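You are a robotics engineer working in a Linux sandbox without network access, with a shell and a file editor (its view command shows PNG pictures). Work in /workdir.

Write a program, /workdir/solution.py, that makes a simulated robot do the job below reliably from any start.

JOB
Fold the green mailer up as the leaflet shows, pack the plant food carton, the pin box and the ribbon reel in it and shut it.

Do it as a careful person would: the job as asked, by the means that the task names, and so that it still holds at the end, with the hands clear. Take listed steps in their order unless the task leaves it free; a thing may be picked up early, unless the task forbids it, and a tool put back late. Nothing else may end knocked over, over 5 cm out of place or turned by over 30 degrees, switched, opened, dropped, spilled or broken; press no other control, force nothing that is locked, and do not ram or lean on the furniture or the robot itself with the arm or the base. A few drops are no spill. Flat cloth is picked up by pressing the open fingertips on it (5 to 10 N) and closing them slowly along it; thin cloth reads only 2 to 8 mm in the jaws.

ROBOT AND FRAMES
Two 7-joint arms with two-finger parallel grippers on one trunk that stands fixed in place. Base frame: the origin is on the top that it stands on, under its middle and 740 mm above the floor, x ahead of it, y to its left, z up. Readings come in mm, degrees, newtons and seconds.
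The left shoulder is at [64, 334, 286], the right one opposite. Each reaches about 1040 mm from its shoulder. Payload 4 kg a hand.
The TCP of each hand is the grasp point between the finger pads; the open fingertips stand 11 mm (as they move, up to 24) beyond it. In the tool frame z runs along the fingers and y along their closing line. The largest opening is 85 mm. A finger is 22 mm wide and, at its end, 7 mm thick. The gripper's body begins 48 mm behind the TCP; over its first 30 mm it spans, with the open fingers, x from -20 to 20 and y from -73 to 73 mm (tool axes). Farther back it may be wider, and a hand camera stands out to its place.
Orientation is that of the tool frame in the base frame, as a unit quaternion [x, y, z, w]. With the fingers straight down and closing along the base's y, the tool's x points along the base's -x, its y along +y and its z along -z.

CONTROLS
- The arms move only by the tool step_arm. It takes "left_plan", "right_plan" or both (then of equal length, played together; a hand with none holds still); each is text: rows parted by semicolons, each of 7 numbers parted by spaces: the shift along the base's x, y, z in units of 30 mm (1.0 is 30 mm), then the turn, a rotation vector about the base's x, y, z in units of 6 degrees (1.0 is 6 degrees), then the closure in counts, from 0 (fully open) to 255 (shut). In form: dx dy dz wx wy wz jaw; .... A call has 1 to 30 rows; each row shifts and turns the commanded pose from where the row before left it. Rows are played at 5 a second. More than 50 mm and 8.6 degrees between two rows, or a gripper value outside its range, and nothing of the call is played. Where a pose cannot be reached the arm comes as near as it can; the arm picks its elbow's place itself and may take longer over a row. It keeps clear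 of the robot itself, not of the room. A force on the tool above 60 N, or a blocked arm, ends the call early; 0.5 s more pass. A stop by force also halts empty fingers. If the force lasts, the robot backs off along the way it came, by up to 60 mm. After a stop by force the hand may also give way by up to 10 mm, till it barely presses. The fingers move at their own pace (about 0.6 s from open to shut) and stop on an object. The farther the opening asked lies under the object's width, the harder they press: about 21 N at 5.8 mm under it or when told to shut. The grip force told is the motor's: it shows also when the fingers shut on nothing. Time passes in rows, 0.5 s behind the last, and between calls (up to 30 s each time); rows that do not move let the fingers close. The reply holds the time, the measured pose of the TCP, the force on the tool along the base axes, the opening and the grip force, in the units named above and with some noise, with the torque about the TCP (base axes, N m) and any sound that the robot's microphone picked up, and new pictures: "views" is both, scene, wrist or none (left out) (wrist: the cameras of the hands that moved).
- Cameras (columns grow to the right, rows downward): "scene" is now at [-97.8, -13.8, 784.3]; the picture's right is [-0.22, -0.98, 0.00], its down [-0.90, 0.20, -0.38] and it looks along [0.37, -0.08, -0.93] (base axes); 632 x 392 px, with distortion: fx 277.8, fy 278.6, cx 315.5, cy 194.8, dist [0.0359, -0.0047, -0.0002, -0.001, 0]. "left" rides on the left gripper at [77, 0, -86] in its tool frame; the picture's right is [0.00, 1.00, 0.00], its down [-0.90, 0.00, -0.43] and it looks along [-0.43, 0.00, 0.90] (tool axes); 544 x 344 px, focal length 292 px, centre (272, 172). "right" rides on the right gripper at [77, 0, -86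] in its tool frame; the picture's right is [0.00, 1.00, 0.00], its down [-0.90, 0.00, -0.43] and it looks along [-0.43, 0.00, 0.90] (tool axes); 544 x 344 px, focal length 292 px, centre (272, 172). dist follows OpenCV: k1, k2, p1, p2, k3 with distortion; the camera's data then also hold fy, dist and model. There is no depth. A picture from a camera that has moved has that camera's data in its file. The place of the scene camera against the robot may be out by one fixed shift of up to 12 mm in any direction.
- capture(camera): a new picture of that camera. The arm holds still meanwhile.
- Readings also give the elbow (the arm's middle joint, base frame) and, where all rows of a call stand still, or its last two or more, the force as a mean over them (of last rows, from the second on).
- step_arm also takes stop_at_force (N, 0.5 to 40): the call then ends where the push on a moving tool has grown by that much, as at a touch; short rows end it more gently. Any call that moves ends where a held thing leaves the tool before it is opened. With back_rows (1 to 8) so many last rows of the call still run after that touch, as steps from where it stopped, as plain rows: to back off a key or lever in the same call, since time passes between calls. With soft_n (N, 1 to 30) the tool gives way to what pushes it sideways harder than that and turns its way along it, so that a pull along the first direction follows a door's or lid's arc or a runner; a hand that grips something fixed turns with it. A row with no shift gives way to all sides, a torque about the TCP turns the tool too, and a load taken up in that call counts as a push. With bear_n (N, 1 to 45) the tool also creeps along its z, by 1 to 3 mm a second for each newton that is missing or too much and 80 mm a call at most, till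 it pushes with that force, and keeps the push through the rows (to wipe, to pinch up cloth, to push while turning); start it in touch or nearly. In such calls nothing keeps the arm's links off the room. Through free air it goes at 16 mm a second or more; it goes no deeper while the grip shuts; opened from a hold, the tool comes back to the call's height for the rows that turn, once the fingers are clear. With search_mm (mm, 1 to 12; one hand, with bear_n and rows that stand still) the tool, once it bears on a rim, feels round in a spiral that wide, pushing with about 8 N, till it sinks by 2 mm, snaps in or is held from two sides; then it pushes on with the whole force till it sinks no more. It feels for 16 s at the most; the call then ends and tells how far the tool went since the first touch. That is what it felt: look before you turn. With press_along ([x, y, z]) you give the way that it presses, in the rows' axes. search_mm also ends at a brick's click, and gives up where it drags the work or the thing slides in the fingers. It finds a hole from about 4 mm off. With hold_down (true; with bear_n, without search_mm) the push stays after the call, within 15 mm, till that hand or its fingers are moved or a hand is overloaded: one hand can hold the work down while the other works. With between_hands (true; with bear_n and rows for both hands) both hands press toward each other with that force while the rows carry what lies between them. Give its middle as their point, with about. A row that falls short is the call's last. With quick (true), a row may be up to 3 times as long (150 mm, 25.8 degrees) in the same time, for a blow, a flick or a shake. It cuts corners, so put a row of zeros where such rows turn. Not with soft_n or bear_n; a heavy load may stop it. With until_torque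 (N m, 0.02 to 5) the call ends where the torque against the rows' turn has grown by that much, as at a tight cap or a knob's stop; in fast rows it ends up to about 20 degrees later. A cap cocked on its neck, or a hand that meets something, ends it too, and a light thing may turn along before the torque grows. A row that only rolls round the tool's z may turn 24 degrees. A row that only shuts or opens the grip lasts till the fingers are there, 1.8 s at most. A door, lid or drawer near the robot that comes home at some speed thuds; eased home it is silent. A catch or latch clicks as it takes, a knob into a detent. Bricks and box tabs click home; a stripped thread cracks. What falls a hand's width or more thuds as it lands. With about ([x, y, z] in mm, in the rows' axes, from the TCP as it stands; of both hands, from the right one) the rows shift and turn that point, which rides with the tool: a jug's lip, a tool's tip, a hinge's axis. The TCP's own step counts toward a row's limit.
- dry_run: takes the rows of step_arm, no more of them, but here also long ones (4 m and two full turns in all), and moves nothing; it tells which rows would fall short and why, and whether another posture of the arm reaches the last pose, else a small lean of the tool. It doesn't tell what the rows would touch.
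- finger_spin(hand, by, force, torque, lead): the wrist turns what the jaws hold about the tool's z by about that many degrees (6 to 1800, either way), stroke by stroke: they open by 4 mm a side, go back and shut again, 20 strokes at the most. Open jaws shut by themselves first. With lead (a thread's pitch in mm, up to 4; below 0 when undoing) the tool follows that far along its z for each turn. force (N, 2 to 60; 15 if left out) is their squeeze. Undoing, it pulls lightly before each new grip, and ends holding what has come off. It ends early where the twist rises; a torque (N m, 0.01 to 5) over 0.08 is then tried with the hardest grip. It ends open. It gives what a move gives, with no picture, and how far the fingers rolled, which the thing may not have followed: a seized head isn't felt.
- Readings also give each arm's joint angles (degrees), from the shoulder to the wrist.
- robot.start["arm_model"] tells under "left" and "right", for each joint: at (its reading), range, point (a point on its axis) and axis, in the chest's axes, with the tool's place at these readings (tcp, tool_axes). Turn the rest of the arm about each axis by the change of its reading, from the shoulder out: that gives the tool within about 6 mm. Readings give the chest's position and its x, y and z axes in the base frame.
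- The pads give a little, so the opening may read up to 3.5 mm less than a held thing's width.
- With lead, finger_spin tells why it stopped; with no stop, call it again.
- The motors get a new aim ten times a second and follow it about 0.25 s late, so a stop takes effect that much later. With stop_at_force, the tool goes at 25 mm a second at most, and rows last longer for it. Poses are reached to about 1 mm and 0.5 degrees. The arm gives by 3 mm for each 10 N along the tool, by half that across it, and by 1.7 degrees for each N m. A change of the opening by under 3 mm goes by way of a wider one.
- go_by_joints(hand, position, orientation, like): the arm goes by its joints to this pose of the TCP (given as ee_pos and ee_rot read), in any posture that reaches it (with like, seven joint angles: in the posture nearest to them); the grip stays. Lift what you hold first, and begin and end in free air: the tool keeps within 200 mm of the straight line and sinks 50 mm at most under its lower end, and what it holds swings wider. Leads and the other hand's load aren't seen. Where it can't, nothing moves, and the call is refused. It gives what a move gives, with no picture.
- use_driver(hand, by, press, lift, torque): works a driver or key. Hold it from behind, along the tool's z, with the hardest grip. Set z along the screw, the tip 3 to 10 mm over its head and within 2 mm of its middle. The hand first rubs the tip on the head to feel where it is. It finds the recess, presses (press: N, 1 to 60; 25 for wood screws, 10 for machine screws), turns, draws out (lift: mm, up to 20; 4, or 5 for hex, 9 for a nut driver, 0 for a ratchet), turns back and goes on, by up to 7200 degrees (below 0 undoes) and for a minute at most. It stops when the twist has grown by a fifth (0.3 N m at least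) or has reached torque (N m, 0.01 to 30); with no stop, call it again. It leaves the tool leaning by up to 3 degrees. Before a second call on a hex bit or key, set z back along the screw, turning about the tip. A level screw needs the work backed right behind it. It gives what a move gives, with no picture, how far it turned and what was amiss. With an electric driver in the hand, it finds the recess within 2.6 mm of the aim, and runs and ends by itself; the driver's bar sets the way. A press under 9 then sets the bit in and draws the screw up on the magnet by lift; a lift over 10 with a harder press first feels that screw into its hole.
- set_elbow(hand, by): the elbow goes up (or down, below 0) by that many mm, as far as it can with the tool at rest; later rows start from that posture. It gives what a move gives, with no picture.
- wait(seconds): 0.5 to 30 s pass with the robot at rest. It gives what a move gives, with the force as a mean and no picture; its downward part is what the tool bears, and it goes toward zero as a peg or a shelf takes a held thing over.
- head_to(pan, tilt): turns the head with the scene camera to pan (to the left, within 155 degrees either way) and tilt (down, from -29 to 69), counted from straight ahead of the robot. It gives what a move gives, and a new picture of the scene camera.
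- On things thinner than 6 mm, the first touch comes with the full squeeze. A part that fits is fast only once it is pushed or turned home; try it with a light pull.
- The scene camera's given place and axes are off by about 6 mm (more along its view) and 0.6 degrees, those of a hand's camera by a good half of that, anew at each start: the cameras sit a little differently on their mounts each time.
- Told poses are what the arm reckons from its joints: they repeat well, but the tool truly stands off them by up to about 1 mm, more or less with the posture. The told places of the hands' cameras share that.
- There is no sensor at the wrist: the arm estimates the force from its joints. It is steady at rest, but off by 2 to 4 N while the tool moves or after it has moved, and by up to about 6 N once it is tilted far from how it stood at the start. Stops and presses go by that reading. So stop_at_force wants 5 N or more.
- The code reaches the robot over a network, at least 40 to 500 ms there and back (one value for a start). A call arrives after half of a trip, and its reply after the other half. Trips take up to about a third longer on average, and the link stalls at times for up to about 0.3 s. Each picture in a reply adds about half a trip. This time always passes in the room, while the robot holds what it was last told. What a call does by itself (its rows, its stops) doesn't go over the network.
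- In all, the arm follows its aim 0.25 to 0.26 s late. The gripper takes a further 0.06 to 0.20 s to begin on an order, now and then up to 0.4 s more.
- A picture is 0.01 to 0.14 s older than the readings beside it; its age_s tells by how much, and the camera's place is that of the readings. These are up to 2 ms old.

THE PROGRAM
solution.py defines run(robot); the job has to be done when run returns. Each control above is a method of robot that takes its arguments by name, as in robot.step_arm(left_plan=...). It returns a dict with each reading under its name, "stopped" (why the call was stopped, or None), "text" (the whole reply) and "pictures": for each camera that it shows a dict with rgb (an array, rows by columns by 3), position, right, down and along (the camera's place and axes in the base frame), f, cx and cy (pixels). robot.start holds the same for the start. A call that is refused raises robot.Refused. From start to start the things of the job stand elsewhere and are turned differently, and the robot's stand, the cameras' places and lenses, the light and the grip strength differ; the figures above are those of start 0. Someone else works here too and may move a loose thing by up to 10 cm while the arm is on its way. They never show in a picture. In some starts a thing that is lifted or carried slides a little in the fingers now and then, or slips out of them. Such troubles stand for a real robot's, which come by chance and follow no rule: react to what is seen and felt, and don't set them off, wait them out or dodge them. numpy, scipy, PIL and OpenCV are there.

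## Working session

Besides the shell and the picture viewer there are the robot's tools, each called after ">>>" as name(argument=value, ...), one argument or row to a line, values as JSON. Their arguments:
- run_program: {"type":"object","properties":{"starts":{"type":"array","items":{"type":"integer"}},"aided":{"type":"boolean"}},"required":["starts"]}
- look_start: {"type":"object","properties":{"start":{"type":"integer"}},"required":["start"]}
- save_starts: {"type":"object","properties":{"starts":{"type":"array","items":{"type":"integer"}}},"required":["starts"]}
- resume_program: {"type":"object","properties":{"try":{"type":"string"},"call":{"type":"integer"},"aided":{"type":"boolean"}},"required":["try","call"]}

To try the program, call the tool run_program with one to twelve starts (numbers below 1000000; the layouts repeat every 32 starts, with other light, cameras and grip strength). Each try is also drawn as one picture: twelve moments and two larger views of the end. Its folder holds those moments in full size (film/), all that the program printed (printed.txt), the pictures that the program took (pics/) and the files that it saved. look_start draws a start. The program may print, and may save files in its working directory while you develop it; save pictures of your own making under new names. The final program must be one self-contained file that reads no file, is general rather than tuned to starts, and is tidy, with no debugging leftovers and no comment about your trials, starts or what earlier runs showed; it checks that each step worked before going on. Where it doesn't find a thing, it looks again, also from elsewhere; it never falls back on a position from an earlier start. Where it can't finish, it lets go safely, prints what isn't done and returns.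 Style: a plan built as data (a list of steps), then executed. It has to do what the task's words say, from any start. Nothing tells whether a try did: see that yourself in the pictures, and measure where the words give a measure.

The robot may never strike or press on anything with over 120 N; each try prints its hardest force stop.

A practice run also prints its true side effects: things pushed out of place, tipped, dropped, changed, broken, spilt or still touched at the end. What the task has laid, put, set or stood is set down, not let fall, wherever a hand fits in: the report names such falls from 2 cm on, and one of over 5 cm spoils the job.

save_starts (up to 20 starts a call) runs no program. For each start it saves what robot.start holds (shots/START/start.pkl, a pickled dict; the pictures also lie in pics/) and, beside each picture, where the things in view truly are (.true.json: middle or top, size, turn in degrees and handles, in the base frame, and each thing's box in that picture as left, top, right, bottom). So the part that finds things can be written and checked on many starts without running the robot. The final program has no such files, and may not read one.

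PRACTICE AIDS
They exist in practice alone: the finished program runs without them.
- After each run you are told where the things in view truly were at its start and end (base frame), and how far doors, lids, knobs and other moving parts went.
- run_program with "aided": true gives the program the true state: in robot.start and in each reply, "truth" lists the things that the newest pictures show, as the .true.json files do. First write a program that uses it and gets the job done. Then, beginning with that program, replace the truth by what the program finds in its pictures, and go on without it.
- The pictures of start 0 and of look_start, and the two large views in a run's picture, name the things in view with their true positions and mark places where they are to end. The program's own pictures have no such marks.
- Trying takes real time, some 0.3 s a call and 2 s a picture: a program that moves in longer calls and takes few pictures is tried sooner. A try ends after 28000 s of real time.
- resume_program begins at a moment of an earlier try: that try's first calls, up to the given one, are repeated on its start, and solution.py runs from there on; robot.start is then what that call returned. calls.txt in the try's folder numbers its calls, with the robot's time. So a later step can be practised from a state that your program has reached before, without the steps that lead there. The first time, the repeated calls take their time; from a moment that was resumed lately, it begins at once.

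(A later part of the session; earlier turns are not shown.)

```bash
cd /workdir && cat my/src/a_base.py my/src/b_arm.py
```

```text
"""Fold the green mailer, pack the carton, the pin box and the reel in it, and shut it.

Lengths are in mm, angles in degrees and forces in newtons. The mailer's own frame has
its origin under the middle of its floor, Y toward the lid and Z up. The mailer is worked
on with its lid toward the robot, so side +1 (its +X) is the left hand's and side -1 the
right hand's; a hand is named by its side.
"""
import itertools
from collections import namedtuple
from contextlib import suppress
from copy import deepcopy
from functools import partial

import cv2
import numpy as np
from scipy import ndimage, sparse
from scipy.sparse.csgraph import dijkstra
from scipy.spatial import cKDTree
from scipy.spatial.transform import Rotation

HAND = {1: "left", -1: "right"}
UP = np.array([0.0, 0.0, 1.0])


class Trouble(Exception):
    """A step cannot go on as planned."""


# ---------------------------------------------------------------- geometry

def vec(*values):
    return np.array(values, float)


def norm(v):
    return np.linalg.norm(v, axis=-1)


def unit(v):
    v = np.asarray(v, float)
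    return v / np.maximum(norm(v), 1e-9)[..., None]


def dot(a, b):
    return np.sum(a * b, axis=-1)


def sind(angle):
    return np.sin(np.radians(angle))


def cosd(angle):
    return np.cos(np.radians(angle))


def bearing(y, x):
    return np.degrees(np.arctan2(y, x))


def wrap(angle, period=360):
    return (angle + period / 2) % period - period / 2


def turn(rotation_vector):
    return Rotation.from_rotvec(rotation_vector, degrees=True).as_matrix()


def turn_between(old, new):
    return Rotation.from_matrix(new @ old.T).as_rotvec(degrees=True)


def about_z(angle):
    return np.array([[cosd(angle), -sind(angle), 0], [sind(angle), cosd(angle), 0], [0, 0, 1]])


def apply(rotations, points):
    return np.einsum("...ij,...j->...i", rotations, points)


def to_base(place, points):
    """Base coordinates of points given in a frame that lies at place = (x, y, yaw)."""
    return np.asarray(points, float) @ about_z(place[2]).T + vec(place[0], place[1], 0)


def to_local(place, points):
    return (np.asarray(points, float) - vec(place[0], place[1], 0)) @ about_z(place[2])


def shortfall(value, least):
    return np.maximum(least - value, 0)


class Way(namedtuple("Way", "tip axes width rows squeeze", defaults=(0, 1, False))):
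    """A waypoint: the point between the fingers' ends, the tool's axes (as columns), the
    opening, the least number of rows to get there, and whether the jaws are told to shut."""

    @property
    def tcp(self):
        return self.tip - self.axes[:, 2] * finger_overhang(self.width)

    def distance(self, other):
        return norm(self.tip - other.tip) + norm(turn_between(self.axes, other.axes)) + abs(self.width - other.width)

    def but(self, **changes):
        return self._replace(**{"rows": 1, **changes})

    def shifted(self, x=0.0, y=0.0, z=0.0, **changes):
        return self.but(tip=self.tip + vec(x, y, z), **changes)

    def backed(self, distance, **changes):
        return self.but(tip=self.tip - distance * self.axes[:, 2], **changes)

    def at(self, place):
        return self._replace(tip=to_base(place, self.tip), axes=about_z(place[2]) @ self.axes)

    def seen_from(self, place):
        return self._replace(tip=to_local(place, self.tip), axes=about_z(-place[2]) @ self.axes)


def place_under(way, local):
    """The place of the frame in which a waypoint is the local one."""
    yaw = bearing(*(way.axes @ local.axes.T)[1::-1, 0])
    return vec(*(way.tip - about_z(yaw) @ local.tip)[:2], yaw)


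def finger_overhang(width):
    """How far the fingers' ends stand beyond the TCP at this opening."""
    return np.sqrt(57.15 ** 2 - (np.clip(width, 0, 85) / 2 - 5) ** 2) - 32.1


def hanging(camera_bearing):
    """Axes of a tool that points straight down and has its camera toward this bearing."""
    return about_z(camera_bearing) @ np.diag([1.0, -1.0, -1.0])


def leaning(front=0.0, side=0.0, camera_bearing=-90.0):
    """Tool axes in the mailer's frame; the wrist leans toward its front and its +X."""
    return turn([0, side, 0]) @ turn([front, 0, 0]) @ hanging(camera_bearing)


# ---------------------------------------------------------------- the robot's body

SHOULDER = {side: vec(60, 330 * side, 285.6) for side in HAND}
UPPER_ARM, FOREARM, WRIST_TO_TCP = 420.8, 314.3, 309.4
MAST = np.array([(32, 0, 108, 48)] + [(25 - 0.24 * z, 0, z, 28) for z in range(150, 700, 35)], float)
PEDESTALS = np.array([(0, 0, 25, 54), (0, 0, 70, 48)]
                     + [(60, 330 * side, z, 52) for side in HAND for z in range(30, 320, 40)], float)
TRUNK = np.vstack([MAST, PEDESTALS])
UPPER_ARM_ROOM = {side: np.array([(60, 330 * side, z, 66) for z in range(290, 460, 40)], float) for side in HAND}


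def gap(balls, others):
    """The least clearance between two sets of balls (x, y, z, radius), for each pose."""
    a, b = balls[..., :, None, :], others[..., None, :, :]
    return (norm(a[..., :3] - b[..., :3]) - a[..., 3] - b[..., 3]).min(axis=(-1, -2))


class Arm:
    """One arm at each of some waypoints, its elbow up or as near as can be to a given place."""

    # Balls in the tool's frame: x, y, z, radius, and how y follows half the opening.
    GRIPPER = np.array(
        [(0, k * y, z, r, k * follows) for k in (1, -1) for y, z, r, follows in
         ((4, 8, 12, 1), (7, -9, 14, 1), (18, -29, 18, 1), (34, -46, 20, 0.5), (48, -66, 22, 0))]
        + [(0, 0, -60, 28, 0), (72, 0, -98, 26, 0), (55, 25, -165, 25, 0), (55, -25, -165, 25, 0)]
        + [(0, 0, -z, 42, 0) for z in range(105, 316, 35)], float)
    LOAD = np.array([(x, 0, 8, 26, 0) for x in (-32, 32)], float)

    def __init__(self, side, ways, elbow=None):
        self.side = side
        self.shape = np.vstack([self.GRIPPER, self.LOAD]) if ways[0].squeeze else self.GRIPPER
        self.axes = np.array([way.axes for way in ways])
        self.width = np.array([way.width for way in ways], float)
        self.along = self.axes[:, :, 2]
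        self.tcp = np.array([way.tip for way in ways]) - self.along * finger_overhang(self.width)[:, None]
        self.wrist = self.tcp - WRIST_TO_TCP * self.along
        self.span = norm(self.wrist - SHOULDER[side])
        out = unit(self.wrist - SHOULDER[side])
        toward = UP if elbow is None else elbow - SHOULDER[side]
        up = unit(toward - out * dot(out, toward)[:, None])
        cos = np.clip((UPPER_ARM ** 2 + self.span ** 2 - FOREARM ** 2)
                      / (2 * UPPER_ARM * self.span), -0.999, 0.999)[:, None]
        self.elbow = SHOULDER[side] + UPPER_ARM * (cos * out + np.sqrt(1 - cos ** 2) * up)

    def hand_balls(self):
        local = np.repeat(self.shape[None, :, :4], len(self.tcp), axis=0)
        local[:, :, 1] += self.shape[:, 4] * self.width[:, None] / 2
        local[:, :, :3] = self.tcp[:, None] + local[:, :, :3] @ self.axes.transpose(0, 2, 1)
        return local

    def balls(self):
        links = np.concatenate([np.linspace(self.wrist, self.elbow, 8, axis=1),
                                np.linspace(self.elbow, SHOULDER[self.side], 9, axis=1)], axis=1)
        links = np.concatenate([links, np.full(links.shape[:2] + (1,), 48.0)], axis=2)
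        return np.concatenate([self.hand_balls(), links], axis=1)

    def joints(self):
        """The joint angles: each is the angle between the axes of the joints on either side of it."""
        links = [UP, unit(self.elbow - SHOULDER[self.side]), unit(self.wrist - self.elbow), self.along]
        shoulder, elbow, wrist = (unit(np.cross(a, b)) for a, b in zip(links, links[1:]))
        shoulder *= np.sign(dot(shoulder, elbow))[:, None]
        axes = [vec(0, 1, 0), UP, shoulder, links[1], elbow, links[2], wrist, links[3], -self.axes[:, :, 1]]
        angles = [bearing(dot(np.cross(a, c), b), dot(a, c)) for a, b, c in zip(axes, axes[1:], axes[2:])]
        return np.transpose(angles) * vec(-self.side, 1, self.side, 1, self.side, 1, self.side)

    def strain(self):
        """Zero where the pose is within reach and clear of the trunk, else by how much it is not."""
        twist, bend, roll = self.joints().T[4:]
        return (shortfall(self.span, 255) + shortfall(715, self.span)
                + shortfall(norm((self.wrist - SHOULDER[self.side])[:, :2]), 150)
                + shortfall(bend, 10) + shortfall(112, bend)
                + shortfall(100, abs(twist)) + shortfall(155, abs(roll))
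                + shortfall(gap(self.balls()[:, :-11], np.vstack([TRUNK, UPPER_ARM_ROOM[-self.side]])), 10))


def to_polar(side, way):
    """The wrist's bearing and distance from the shoulder, the tip's height, the tool's lean and its roll."""
    wrist = way.tip - (WRIST_TO_TCP + 20) * way.axes[:, 2] - SHOULDER[side]
    azimuth = bearing(wrist[1], wrist[0])
    lean = unit(np.cross(way.axes[:, 2], UP)) * np.degrees(np.arccos(np.clip(-way.axes[2, 2], -1, 1)))
    heading = bearing(*(turn(-lean) @ way.axes)[1::-1, 0])
    return vec(azimuth, norm(wrist[:2]), way.tip[2], *(lean @ about_z(heading))[:2], wrap(heading - azimuth))


def from_polar(side, polar, like):
    azimuth, distance, height, lean_x, lean_y, roll = polar
    axes = about_z(azimuth + roll) @ turn([lean_x, lean_y, 0]) @ hanging(0)
    tip = SHOULDER[side] + distance * vec(cosd(azimuth), sind(azimuth), 0) + (WRIST_TO_TCP + 20) * axes[:, 2]
    return like.but(tip=vec(tip[0], tip[1], height), axes=axes)


class Rig:
    """Plays waypoints (base frame) on the robot and keeps track of where each hand is aimed."""

    ROW_MM, ROW_DEGREES, MAX_ROWS = 30.0, 7.0, 30
    NEWTONS_PER_MM = 2.6

    def __init__(self, robot):
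        self.robot = robot
        self.reply = robot.start
        self.aim = {side: self.measured(side) for side in HAND}
        self.clicks = 0

    def reading(self, side, name):
        return np.array(self.reply[f"{HAND[side]}_{name}"], float)

    def measured(self, side):
        axes = Rotation.from_quat(self.reading(side, "ee_rot")).as_matrix()
        width = float(np.clip(self.reading(side, "grip_width"), 0, 85))
        return Way(self.reading(side, "ee_pos") + axes[:, 2] * finger_overhang(width), axes, width)

    def body(self, side):
        return Arm(side, [self.measured(side)], self.reading(side, "elbow")).balls()[0]

    def roll(self, side):
        return -side * self.reading(side, "joint angles")[6]

    def resync(self, side):
        """Take the measured pose for the aim; the jaws keep their order."""
        now, aim = self.measured(side), self.aim[side]
        self.aim[side] = aim.but(tip=now.tcp + now.axes[:, 2] * finger_overhang(aim.width), axes=now.axes)

    def trim(self, side):
        """In free air a hand is where it is aimed, so the reckoned aim is drawn toward the reading."""
        aim, now = self.aim[side], self.measured(side)
        self.aim[side] = aim.but(tip=aim.tip + 0.4 * (now.tcp - aim.tcp),
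                                 axes=turn(0.4 * turn_between(aim.axes, now.axes)) @ aim.axes)

    def call(self, control, **arguments):
        try:
            reply = getattr(self.robot, control)(**arguments)
        except self.robot.Refused as refusal:
            raise Trouble(f"{control} was refused: {refusal}") from refusal
        self.reply = {**self.reply, **reply}
        self.clicks += str(reply.get("heard")).count("click")
        return reply

    def rows(self, start, ways, pace):
        """The waypoints cut into steps that fit a row."""
        steps = []
        for way in ways:
            shift, rotation = way.tcp - start.tcp, turn_between(start.axes, way.axes)
            count = max(way.rows, int(np.ceil(max(norm(shift) / (self.ROW_MM * pace),
                                                  norm(rotation) / min(self.ROW_DEGREES * pace, 8.3)))))
            for part in np.arange(1, count + 1) / count:
                axes = turn(rotation * part) @ start.axes
                width = start.width + (way.width - start.width) * part
                tip = start.tcp + shift * part + axes[:, 2] * finger_overhang(width)
                steps.append(Way(tip, axes, width, 1, way.squeeze))
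            start = way
        return steps

    def plan_text(self, side, steps):
        rows = []
        for last, step in zip([self.aim[side]] + steps, steps):
            numbers = [*(step.tcp - last.tcp) / 30, *turn_between(last.axes, step.axes) / 6]
            jaw = 255 if step.squeeze else np.clip(255 - 3 * step.width, 0, 255)
            rows.append(" ".join(f"{number:.4f}" for number in numbers) + f" {jaw:.0f}")
        return ";".join(rows)

    def in_step(self, paths, pace):
        """The rows of paths = {side: waypoints}; the hand that is done first waits."""
        steps = {side: self.rows(self.aim[side], ways, pace) for side, ways in paths.items()}
        count = max(map(len, steps.values()))
        return {side: rows + rows[-1:] * (count - len(rows)) for side, rows in steps.items()}

    def crowding(self, paths, pace):
        """By how much the arms would come too near each other on these paths."""
        return shortfall(gap(*(Arm(side, rows).balls() for side, rows in self.in_step(paths, pace).items())), 5).max()

    def move(self, paths, pace=1.0, touch=None, resumes=8):
        """Move the hands along paths = {side: waypoints}. With touch (a force), stop where
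        something is met. Gives whether the move ran to its end."""
        steps = self.in_step(paths, pace)
        for first in range(0, max(map(len, steps.values())), self.MAX_ROWS):
            part = {side: rows[first:first + self.MAX_ROWS] for side, rows in steps.items()}
            plans = {f"{HAND[side]}_plan": self.plan_text(side, rows) for side, rows in part.items()}
            reply = self.call("step_arm", **plans, **({"stop_at_force": touch} if touch else {}))
            self.aim.update({side: rows[-1] for side, rows in part.items()})
            if reply["stopped"]:
                left_over = {side: rows[first:] for side, rows in steps.items()}
                return self.after_stop(reply["stopped"], left_over, pace, touch, resumes)
            if any("out of reach" in key for key in reply):
                for side in paths:
                    self.resync(side)
                raise Trouble("a pose was out of reach")
        return True

    def after_stop(self, reason, steps, pace, touch, resumes):
        """A stop takes both hands' aims back to where they are. Card that slips out from
        between open fingers is no reason to halt, so such a move is played to its end."""
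        resting = {side: [aim] for side, aim in self.aim.items() if side not in steps}
        for side in HAND:
            self.resync(side)
        if resumes and "left the tool" in reason and not any(self.aim[side].squeeze for side in HAND):
            row = int(reason.split("row ")[1].split()[0]) if "row " in reason else self.MAX_ROWS
            rest = {side: rows[row:] or rows[-1:] for side, rows in steps.items()}
            return self.move({**resting, **rest}, pace, touch, resumes - 1)
        if touch and "as was asked" in reason:
            return False
        raise Trouble(reason)

    def can_reach(self, side, strokes):
        """Whether the robot itself finds that the hand can go along these strokes."""
        most = self.MAX_ROWS // len(strokes)
        some = [ways[n] for ways in strokes for n in np.unique(np.linspace(0, len(ways) - 1, most).astype(int))]
        return "fall short" not in self.call("dry_run", **{f"{HAND[side]}_plan": self.plan_text(side, some)})["text"]

    def take_posture(self, side, joints):
        """Rows let the elbow stray. Swing it to these joint angles, by steps so small that the hand keeps still."""
        now, aim = self.reading(side, "joint angles"), self.aim[side]
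        if abs(joints[0] - now[0]) < 11:
            return
        with suppress(Trouble):
            for like in np.linspace(now, joints, 2 + int(abs(joints - now).max() / 30))[1:]:
                if self.call("go_by_joints", hand=HAND[side], position=aim.tcp.tolist(), like=like.tolist(),
                             orientation=Rotation.from_matrix(aim.axes).as_quat().tolist())["stopped"]:
                    return self.resync(side)

    def pinch_lightly(self, side, width, force):
        """Set the jaws so that they close to under this width with less than this force."""
        for _ in range(5):
            too_hard, too_wide = self.reading(side, "gripper_force") - force, self.reading(side, "grip_width") - width
            if max(too_hard, too_wide) < 0:
                return
            change = np.clip(too_hard / 6, 0, 0.7) + 1 / 3 if too_hard >= 0 else -np.clip(too_wide, 0, 0.7) - 1 / 3
            self.move({side: [self.aim[side].but(width=self.aim[side].width + change, rows=3)]})

    def press(self, side, force):
        """Bear down with this force on what the hand rests on."""
        for _ in range(3):
            missing = force - self.reading(side, "wrist_force")[2]
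            if abs(missing) < 4:
                return
            sink = np.clip(missing / self.NEWTONS_PER_MM, -5, 5)
            self.move({side: [self.aim[side].shifted(z=-sink, rows=2)]})
```

```bash
cd /workdir && cat my/src/c_model.py my/src/d_vision.py
```

```text
# ---------------------------------------------------------------- the things' shapes

UNKNOWN, TABLE, GREEN, YELLOW, PURPLE, PINK, FLOOR, CLUTTER = range(8)

Panel = namedtuple("Panel", "parent hinge out outline")


def part(side, name):
    return f"{HAND[side]} {name}"


def mirrored(*half):
    return list(half) + [(-x, y) for x, y in reversed(half)]


def side_panels(s):
    """The panels on one side, as they lie in the flat blank."""
    def strip(x0, x1, y0, y1):
        return [(x0, -y0), (x1, -y1), (x1, y1), (x0, y0)]

    ear = [(90, 59.5), (140, 59.5), (140, 107), (118, 121), (90, 123)]
    wing = [(82, 129), (102, 134), (122, 149), (141, 173), (141, 205), (82, 227)]
    panels = {
        "front ear": ("front wall", 90, [(x, -y) for x, y in ear]),
        "back ear": ("back wall", 90, ear),
        "outer wall": ("floor", 93.2, strip(93.2, 162.2, 56.5, 56.5)),
        "wall top": (part(s, "outer wall"), 162.2, strip(162.2, 169.2, 52.5, 52.5)),
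        "inner wall": (part(s, "wall top"), 169.2, strip(169.2, 235, 52.5, 50)),
        "wing": ("lid", 82, wing)}
    return {part(s, name): Panel(parent, (s * x, 0), (s, 0), [(s * u, v) for u, v in outline])
            for name, (parent, x, outline) in panels.items()}


PANELS = {
    "floor": Panel(None, (0, 0), (0, 1), mirrored((93.2, -56.5), (93.2, 56.5))),
    "front wall": Panel("floor", (0, -56.5), (0, -1), mirrored((90, -125.5), (90, -56.5))),
    "back wall": Panel("floor", (0, 56.5), (0, 1), mirrored((90, 56.5), (90, 125.6))),
    "lid": Panel("back wall", (0, 125.6), (0, 1), mirrored((82, 125.6), (82, 235.2))),
    "tuck": Panel("lid", (0, 235.2), (0, 1), mirrored((77, 235.2), (77, 281), (72, 292), (61, 297))),
    **side_panels(1), **side_panels(-1)}
INDEX = {name: i for i, name in enumerate(PANELS)}


class Blank:
    """Tables of the flat blank: its hinges, the bounds of its panels, and points on edges and faces."""

    def __init__(self):
        self.hinges = np.array([(*panel.hinge, 1.5) for panel in PANELS.values()])
        self.axes = np.cross([(*panel.out, 0) for panel in PANELS.values()], UP)
        self.carried_by = np.eye(len(PANELS), dtype=bool)
        self.bounds = np.tile(vec(0, 0, 1e3), (len(PANELS), 8, 1))
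        edges = []
        for i, panel in enumerate(PANELS.values()):
            if panel.parent:
                self.carried_by[i] |= self.carried_by[INDEX[panel.parent]]
            corners = np.array(panel.outline, float)
            for k, (a, b) in enumerate(zip(corners, np.roll(corners, -1, axis=0))):
                out = unit(vec(b[1] - a[1], a[0] - b[0]))
                out *= np.sign(out @ (a - corners.mean(axis=0)))
                self.bounds[i, k] = (*out, out @ a)
                count = int(norm(b - a) / 7.5)
                edges += [(i, *(a + (b - a) * (n + 0.5) / count), 1.5, *out, 0) for n in range(count)]
        edges = np.array(edges)
        self.edge_panel, self.edge_point, self.edge_out = edges[:, 0].astype(int), edges[:, 1:4], edges[:, 4:]
        self.edge_is_cut = self.depth(self.edge_point + self.edge_out).max(axis=1) < 0
        grid = np.mgrid[-230:231:20, -117:297:18, 3:4].reshape(3, -1).T.astype(float)
        self.face_point = grid[self.depth(grid).max(axis=1) >= 0]
        self.face_panel = self.depth(self.face_point).argmax(axis=1)

    def depth(self, points):
        """How far each point lies within each panel; points may be given for each panel."""
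        points = points.reshape(len(points), -1, 1, 3)
        return (self.bounds[..., 2] - points[..., 0] * self.bounds[..., 0]
                - points[..., 1] * self.bounds[..., 1]).min(axis=-1)

    def margin(self, points):
        """How far each point lies within the blank's outline (below 0: outside it)."""
        distance = norm(points[:, None, :2] - self.edge_point[self.edge_is_cut, :2]).min(axis=1)
        return np.where(self.depth(points).max(axis=1) >= 0, distance, -distance)


BLANK = Blank()


class Mailer:
    """Where the mailer lies, how far each crease is folded, and how sure each of those angles is."""

    def __init__(self, place=(0, 0, 0), folds=()):
        self.place = vec(*place)
        self.angles = vec(*(dict(folds).get(name, 0) for name in PANELS))
        self.doubt = np.full(len(PANELS), 0.3)
        self.doubt[INDEX["floor"]] = 0.01

    def __getitem__(self, name):
        return self.angles[INDEX[name]]

    def expect(self, name, angle, doubt=5.0):
        self.angles[INDEX[name]], self.doubt[INDEX[name]] = angle, doubt

    def frames(self):
        """Each panel's rotation and shift, from the flat blank into the base frame."""
        folds = turn(BLANK.axes * self.angles[:, None])
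        rotations, shifts = [about_z(self.place[2])], [vec(*self.place[:2], 0)]
        for panel, fold, hinge in list(zip(PANELS.values(), folds, BLANK.hinges))[1:]:
            rotation, shift = rotations[INDEX[panel.parent]], shifts[INDEX[panel.parent]]
            rotations.append(rotation @ fold)
            shifts.append(shift + rotation @ (hinge - fold @ hinge))
        return np.array(rotations), np.array(shifts)

    def surface(self):
        """Points on its faces and along its cut edges."""
        rotations, shifts = self.frames()
        panel = np.concatenate([BLANK.face_panel, BLANK.edge_panel[BLANK.edge_is_cut]])
        points = np.vstack([BLANK.face_point, BLANK.edge_point[BLANK.edge_is_cut]])
        return apply(rotations[panel], points) + shifts[panel]


def range_to_card(frames, eye, points):
    """How far from the eye the ray through each point first meets a panel."""
    rotations, shifts = frames
    origin = apply(rotations.transpose(0, 2, 1), eye - shifts)
    rays = np.einsum("pji,nj->npi", rotations, unit(points - eye))
    reach = (1.5 - origin[:, 2]) / np.where(abs(rays[..., 2]) < 1e-6, 1e-6, rays[..., 2])
    hit = (reach > 0) & (BLANK.depth(origin + rays * reach[..., None]) > -0.5)
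    return np.where(hit, reach, np.inf).min(axis=1)


class Good(namedtuple("Good", "name colour length width")):
    """One of the things to pack. Its frame lies under its middle, X along its length."""

    HEIGHT = 16.0

    @property
    def is_round(self):
        return self.length == self.width

    def turn_between(self, old, new):
        return 0.0 if self.is_round else wrap(new[2] - old[2], 180)

    def has_moved(self, old, new, leeway):
        return norm(new[:2] - old[:2]) > leeway or abs(self.turn_between(old, new)) > 12

    def rim(self):
        """Points round the coloured part of its top, and their outward directions."""
        if self.is_round:
            out = np.array([about_z(angle)[:, 0] for angle in range(0, 360, 12)])
            return 0.42 * self.width * out + self.HEIGHT * UP, out
        half = vec(self.length, self.width, 0) / 2
        sides = [(about_z(angle), t) for angle in range(0, 360, 90) for t in np.linspace(-0.85, 0.85, 9)]
        return (np.array([axes @ vec(1, t, 0) * half for axes, t in sides]) + self.HEIGHT * UP,
                np.array([axes[:, 0] for axes, _ in sides]))

    def top(self):
        return np.vstack([self.rim()[0] * vec(k, k, 1) for k in (0.45, 0.7, 0.92)])


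GOODS = (Good("plant food carton", YELLOW, 100, 50), Good("pin box", PURPLE, 85, 45),
         Good("ribbon reel", PINK, 54, 54))


# ---------------------------------------------------------------- seeing

BEIGE = np.float32([200, 178, 138])

# For each colour, a mix of the channels that is high on it and nought on the table and in its shadows.
TINT = {GREEN: (-0.645, 1, -0.355), YELLOW: (0.33, 0.4, -1), PURPLE: (0.645, -1, 0.355), PINK: (0.645, -1, 0.355)}


def table_colour(rgb):
    hue, saturation, value = cv2.split(cv2.cvtColor(rgb / 255, cv2.COLOR_RGB2HSV))
    beige = (hue > 24) & (hue < 64) & (saturation > 0.15) & (saturation < 0.42) & (value > 0.45)
    if beige.sum() < 500:
        return BEIGE
    return np.median(rgb[beige & (value > 0.75 * np.percentile(value[beige], 90))], axis=0)


def colour_labels(rgb):
    """What each pixel shows, in a picture that is balanced so that the table is BEIGE."""
    hue, saturation, value = cv2.split(cv2.cvtColor(rgb / BEIGE[0], cv2.COLOR_RGB2HSV))
    labels = np.full(hue.shape, UNKNOWN, np.uint8)
    labels[(saturation < 0.3) & (value < 0.62)] = FLOOR
    labels[(saturation < 0.19) & (value > 0.8)] = CLUTTER
    labels[(hue > 10) & (hue < 35) & (saturation > 0.48) & (value > 0.3)] = CLUTTER
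    labels[(hue > 26) & (hue < 62) & (saturation > 0.22) & (saturation < 0.41) & (value > 0.66)] = TABLE
    labels[(hue > 35) & (hue < 62) & (saturation > np.interp(value, [0.5, 0.9], [0.65, 0.42])) & (value > 0.45)] = YELLOW
    labels[(hue > 90) & (hue < 162) & (saturation > 0.2) & (value > 0.15)] = GREEN
    labels[(hue > 250) & (hue < 316) & (saturation > 0.2) & (value > 0.25)] = PURPLE
    labels[((hue > 322) | (hue < 4)) & (saturation > 0.24) & (value > 0.4)] = PINK
    return labels


class View:
    """One picture. Its mount (a shift and a small turn, in the camera's axes) corrects the
    camera's told place; the array is shared by all pictures of that camera."""

    def __init__(self, camera, picture, mount, arms):
        self.camera, self.mount, self.arms = camera, mount, arms
        self.told_eye = np.array(picture["position"], float)
        self.told_axes = np.array([picture["right"], picture["down"], picture["along"]], float)
        self.focal = vec(picture["f"], picture.get("fy", picture["f"]))
        self.centre = vec(picture["cx"], picture["cy"])
        self.distortion = picture.get("dist", np.zeros(5))
        rgb = cv2.GaussianBlur(np.asarray(picture["rgb"], np.float32), (0, 0), 0.7)
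        self.rgb = rgb * (BEIGE / table_colour(rgb))
        self.labels = colour_labels(self.rgb)
        self.size = vec(rgb.shape[1], rgb.shape[0])

    @property
    def eye(self):
        return self.told_eye + self.mount[:3] @ self.told_axes

    @property
    def axes(self):
        return turn(self.mount[3:]).T @ self.told_axes

    def project(self, points):
        """Pixels of base points; those that cannot be in the picture come far outside it."""
        local = (points - self.eye) @ self.axes.T
        x, y = np.moveaxis(local[..., :2] / np.maximum(local[..., 2:], 1.0), -1, 0)
        k1, k2, p1, p2, k3 = self.distortion
        r2 = x * x + y * y
        radial = 1 + r2 * (k1 + r2 * (k2 + r2 * k3))
        bent = np.stack([x * radial + 2 * p1 * x * y + p2 * (r2 + 2 * x * x),
                         y * radial + 2 * p2 * x * y + p1 * (r2 + 2 * y * y)], axis=-1)
        return np.where((r2 < 3)[..., None], bent * self.focal + self.centre, -1e3)

    def within(self, pixels, border=0):
        return ((pixels >= border) & (pixels <= self.size - 1 - border)).all(axis=-1)

    def label_at(self, points):
        pixels = self.project(points)
        column, row = np.moveaxis(np.clip(np.rint(pixels), 0, self.size - 1).astype(int), -1, 0)
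        return np.where(self.within(pixels), self.labels[row, column], UNKNOWN)

    def hidden(self, points, margin=0.0, trunk=TRUNK):
        """Whether the robot stands between the camera and each point."""
        balls = np.vstack([self.arms, trunk])
        balls = balls[norm(balls[:, :3] - self.eye) > balls[:, 3] + 15]
        centres = balls[:, :3] - self.eye
        radii = balls[:, 3] + margin * np.minimum(norm(centres) / 300, 1)
        along = unit(points - self.eye) @ centres.T
        between = (along > 0) & (along < norm(points - self.eye)[..., None] + radii / 2)
        return (between & (dot(centres, centres) - along ** 2 < radii ** 2)).any(axis=-1)

    def colour_ends(self, colour, points, out, reach):
        """Look along out, within reach mm of each point, for where a colour ends. Gives the
        pixels per mm there, how many mm farther out it ends, and whether an end was found."""
        if not len(points):
            return np.zeros(0), np.zeros(0), np.zeros(0, bool)
        pixels = self.project(points)
        outward = self.project(points + out) - pixels
        scale = norm(outward)
        window = np.clip(reach * scale, 1.5, 30)
        steps = np.arange(-np.ceil(window.max()) - 3, np.ceil(window.max()) + 3.1, 0.5)
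        lines = np.float32(pixels[:, None] + steps[:, None] * unit(outward)[:, None])
        profile = cv2.remap(self.rgb, lines, None, cv2.INTER_LINEAR, borderMode=cv2.BORDER_REPLICATE) @ TINT[colour]
        inner, outer, offset = profile[:, 2:-8], profile[:, 8:-2], abs(steps[5:-5]) / window[:, None]
        score = np.where(offset <= 1, (inner - 1.8 * np.maximum(outer, 0)) * (1 - 0.4 * offset), 0)
        near = score.argmax(axis=1)[:, None] + np.arange(10)
        fall = np.take_along_axis(-np.diff(profile, axis=1), near, axis=1)
        fall = np.maximum(fall - 0.4 * fall.max(axis=1, keepdims=True), 1e-6)
        shift = dot(fall, steps[near] + 0.25) / fall.sum(axis=1)
        return scale, shift / scale, (score.max(axis=1) > 8) & (abs(shift) <= window)


Edges = namedtuple("Edges", "panel point out scale shift found")


def visible_edges(view, frames, chosen):
    """Points of the mailer's edges at which green should end in this view: their panel,
    their place and their outward direction across the line of sight."""
    eye = view.eye
    panel, is_cut = BLANK.edge_panel[chosen], BLANK.edge_is_cut[chosen]
    rotations = frames[0][panel]
    middle = apply(rotations, BLANK.edge_point[chosen]) + frames[1][panel]
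    in_plane = apply(rotations, BLANK.edge_out[chosen])
    face = rotations[:, :, 2] * np.sign(dot(eye - middle, rotations[:, :, 2]))[:, None]
    out = unit(np.cross(np.cross(face, in_plane), middle - eye))
    out *= np.sign(dot(out, in_plane))[:, None]
    point = middle + 1.5 * np.where(is_cut[:, None], face, out)
    pixels = view.project(point)
    scale = norm(view.project(point + out) - pixels)
    keep = view.within(pixels, 6) & (dot(out, in_plane) > 0.2) & ~view.hidden(point, 3)
    panel, is_cut, face, point, out, scale = (a[keep] for a in (panel, is_cut, face, point, out, scale))
    if keep.any():
        in_front = range_to_card(frames, eye, point - out * (2 / scale)[:, None]) > norm(point - eye) - 8
        behind = range_to_card(frames, eye, point + out * (3 / scale + 1)[:, None])
        rim_shows = is_cut & (-3 * dot(face, out) * scale > 1.8) & (behind > norm(point - eye) - 8)
        keep = in_front & (np.isinf(behind) | rim_shows)
        panel, point, out = panel[keep], point[keep], out[keep]
    return panel, point, out


def match_edges(view, frames, reach, chosen=slice(None)):
    panel, point, out = visible_edges(view, frames, chosen)
    return Edges(panel, point, out, *view.colour_ends(GREEN, point, out, reach))


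def edge_weights(scale, shift, reach):
    noise = np.hypot(0.6, 0.8 / scale)
    return noise ** -2.0 / (1 + (shift / np.maximum(noise, reach / 3)) ** 2) ** 2


def fit_mailer(mailer, views, reaches=(14, 10, 7, 5, 4, 3, 3), calibrate=False):
    """Bring the mailer's place and creases (with calibrate, also the cameras' mounts) into
    line with the edges in the views. Gives the share of its edges that were found."""
    mounts = {view.camera: view.mount for view in views} if calibrate else {}
    expected = mailer.angles.copy()
    leeway = np.concatenate([vec(50, 50, 20), mailer.doubt]
                            + [vec(3, 3, 4, 0.3, 0.3, 0.3) * (2 if name == "scene" else 1) for name in mounts])
    for reach in reaches:
        frames = mailer.frames()
        axes, hinges = apply(frames[0], BLANK.axes), apply(frames[0], BLANK.hinges) + frames[1]
        normal = np.diag(leeway ** -2.0)
        pull = normal @ np.concatenate([np.zeros(3), expected - mailer.angles, *(-m for m in mounts.values())])
        found = []
        for view in views:
            edges = match_edges(view, frames, reach)
            found.extend(edges.found)
            panel, point, out, scale, shift, _ = (a[edges.found] for a in edges)
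            lever = np.radians(dot(np.cross(axes, point[:, None] - hinges), out[:, None]))
            swing = np.radians(np.cross(point - frames[1][0], out)[:, 2:])
            camera = -np.hstack([out @ view.told_axes.T,
                                 np.radians(np.cross(point - view.eye, out)) @ view.told_axes.T])
            slopes = np.hstack([out[:, :2], swing, lever * BLANK.carried_by[panel]]
                               + [camera * (name == view.camera) for name in mounts])
            weight = edge_weights(scale, shift, reach)
            normal += slopes.T @ (slopes * weight[:, None])
            pull += slopes.T @ (weight * shift)
        change = np.linalg.solve(normal, pull)
        mailer.place = mailer.place + change[:3]
        mailer.angles = mailer.angles + change[3:3 + len(PANELS)]
        for mount, step in zip(mounts.values(), change[3 + len(PANELS):].reshape(-1, 6)):
            mount += step
    return np.mean(found) if len(found) >= 20 else 0.0


def choose_angles(mailer, views, names, options):
    """Set some creases to those of the optional angles that the edges in the views bear out best."""
    creases = [INDEX[name] for name in names]
    chosen = BLANK.carried_by[BLANK.edge_panel][:, creases].any(axis=1)

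    def support(angles):
        mailer.angles[creases] = angles
        matches = [match_edges(view, mailer.frames(), 4, chosen) for view in views]
        return sum(dot(edges.found * np.exp(-(edges.shift / 4) ** 2) - 0.3, np.minimum(edges.scale, 1))
                   for edges in matches)

    mailer.angles[creases] = max(options, key=support)
    mailer.doubt[creases] = 5.0


def search_colour(views, colour, shape, centre, span, yaws):
    """The place, within span mm of a centre and at one of the yaws, where a shape's points cover most of a colour."""
    cell = 6
    levels, level = np.unique(np.rint(shape[:, 2] / 8) * 8, return_inverse=True)
    inner, rim = span // cell, int(norm(shape[:, :2]).max() / cell) + 1
    offsets = np.mgrid[-inner - rim:inner + rim + 1, -inner - rim:inner + rim + 1, 0:1][..., 0]
    ground = np.moveaxis(offsets, 0, -1) * cell + vec(*centre[:2], 0)
    worth = np.zeros(CLUTTER + 1, np.float32)
    worth[[colour, TABLE]] = 1, -1
    evidence = [sum(worth[view.label_at(ground + UP * z)] for view in views) for z in levels]
    size, best = 2 * inner + 1, []
    for yaw in yaws:
        cells = np.rint(shape @ about_z(yaw).T / cell).astype(int)[:, :2] + rim
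        total = sum(evidence[k][i:i + size, j:j + size] for (i, j), k in zip(cells, level))
        total = cv2.GaussianBlur(total, (0, 0), 1.0)
        peak = np.array(np.unravel_index(total.argmax(), total.shape))
        best.append((total.max(), *(centre[:2] + (peak - inner) * cell), yaw))
    return vec(*max(best)[1:])


def find_good(good, views, centre, span, base=0.0):
    """The place of a good that lies flat at this height within span mm of a centre, or None."""
    place = search_colour(views, good.colour, good.top() + UP * base, centre, span,
                          [0] if good.is_round else range(0, 180, 10))
    rim, rim_out = good.rim()
    for reach in (16, 12, 9, 6, 5, 5):
        normal, pull, found = np.diag(vec(30, 30, 30) ** -2), np.zeros(3), []
        for view in views:
            point, level_out = to_base(place, rim) + UP * base, rim_out @ about_z(place[2]).T
            if not good.is_round:
                point[dot(level_out, view.eye - point) > 0, 2] = base
            out = unit(np.cross(np.cross(UP, level_out), point - view.eye))
            out *= np.sign(dot(out, level_out))[:, None]
            keep = view.within(view.project(point), 6) & ~view.hidden(point)
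            scale, shift, seen = view.colour_ends(good.colour, point[keep], out[keep], reach)
            slopes = np.hstack([out[:, :2], np.radians(np.cross(point - vec(*place[:2], 0), out)[:, 2:])])[keep]
            weight = edge_weights(scale, shift, reach) * seen
            normal += slopes.T @ (slopes * weight[:, None])
            pull += slopes.T @ (weight * shift)
            found.append(seen.sum() / len(rim))
        place = place + np.linalg.solve(normal, pull)
    return place if max(found) > 0.6 and coverage(good, views, place, base) > 0.35 else None


def coverage(good, views, place, base=0.0):
    """The share of a good's top that shows its colour, if it lies at this place."""
    return max((view.label_at(to_base(place, good.top()) + UP * base) == good.colour).mean() for view in views)
```

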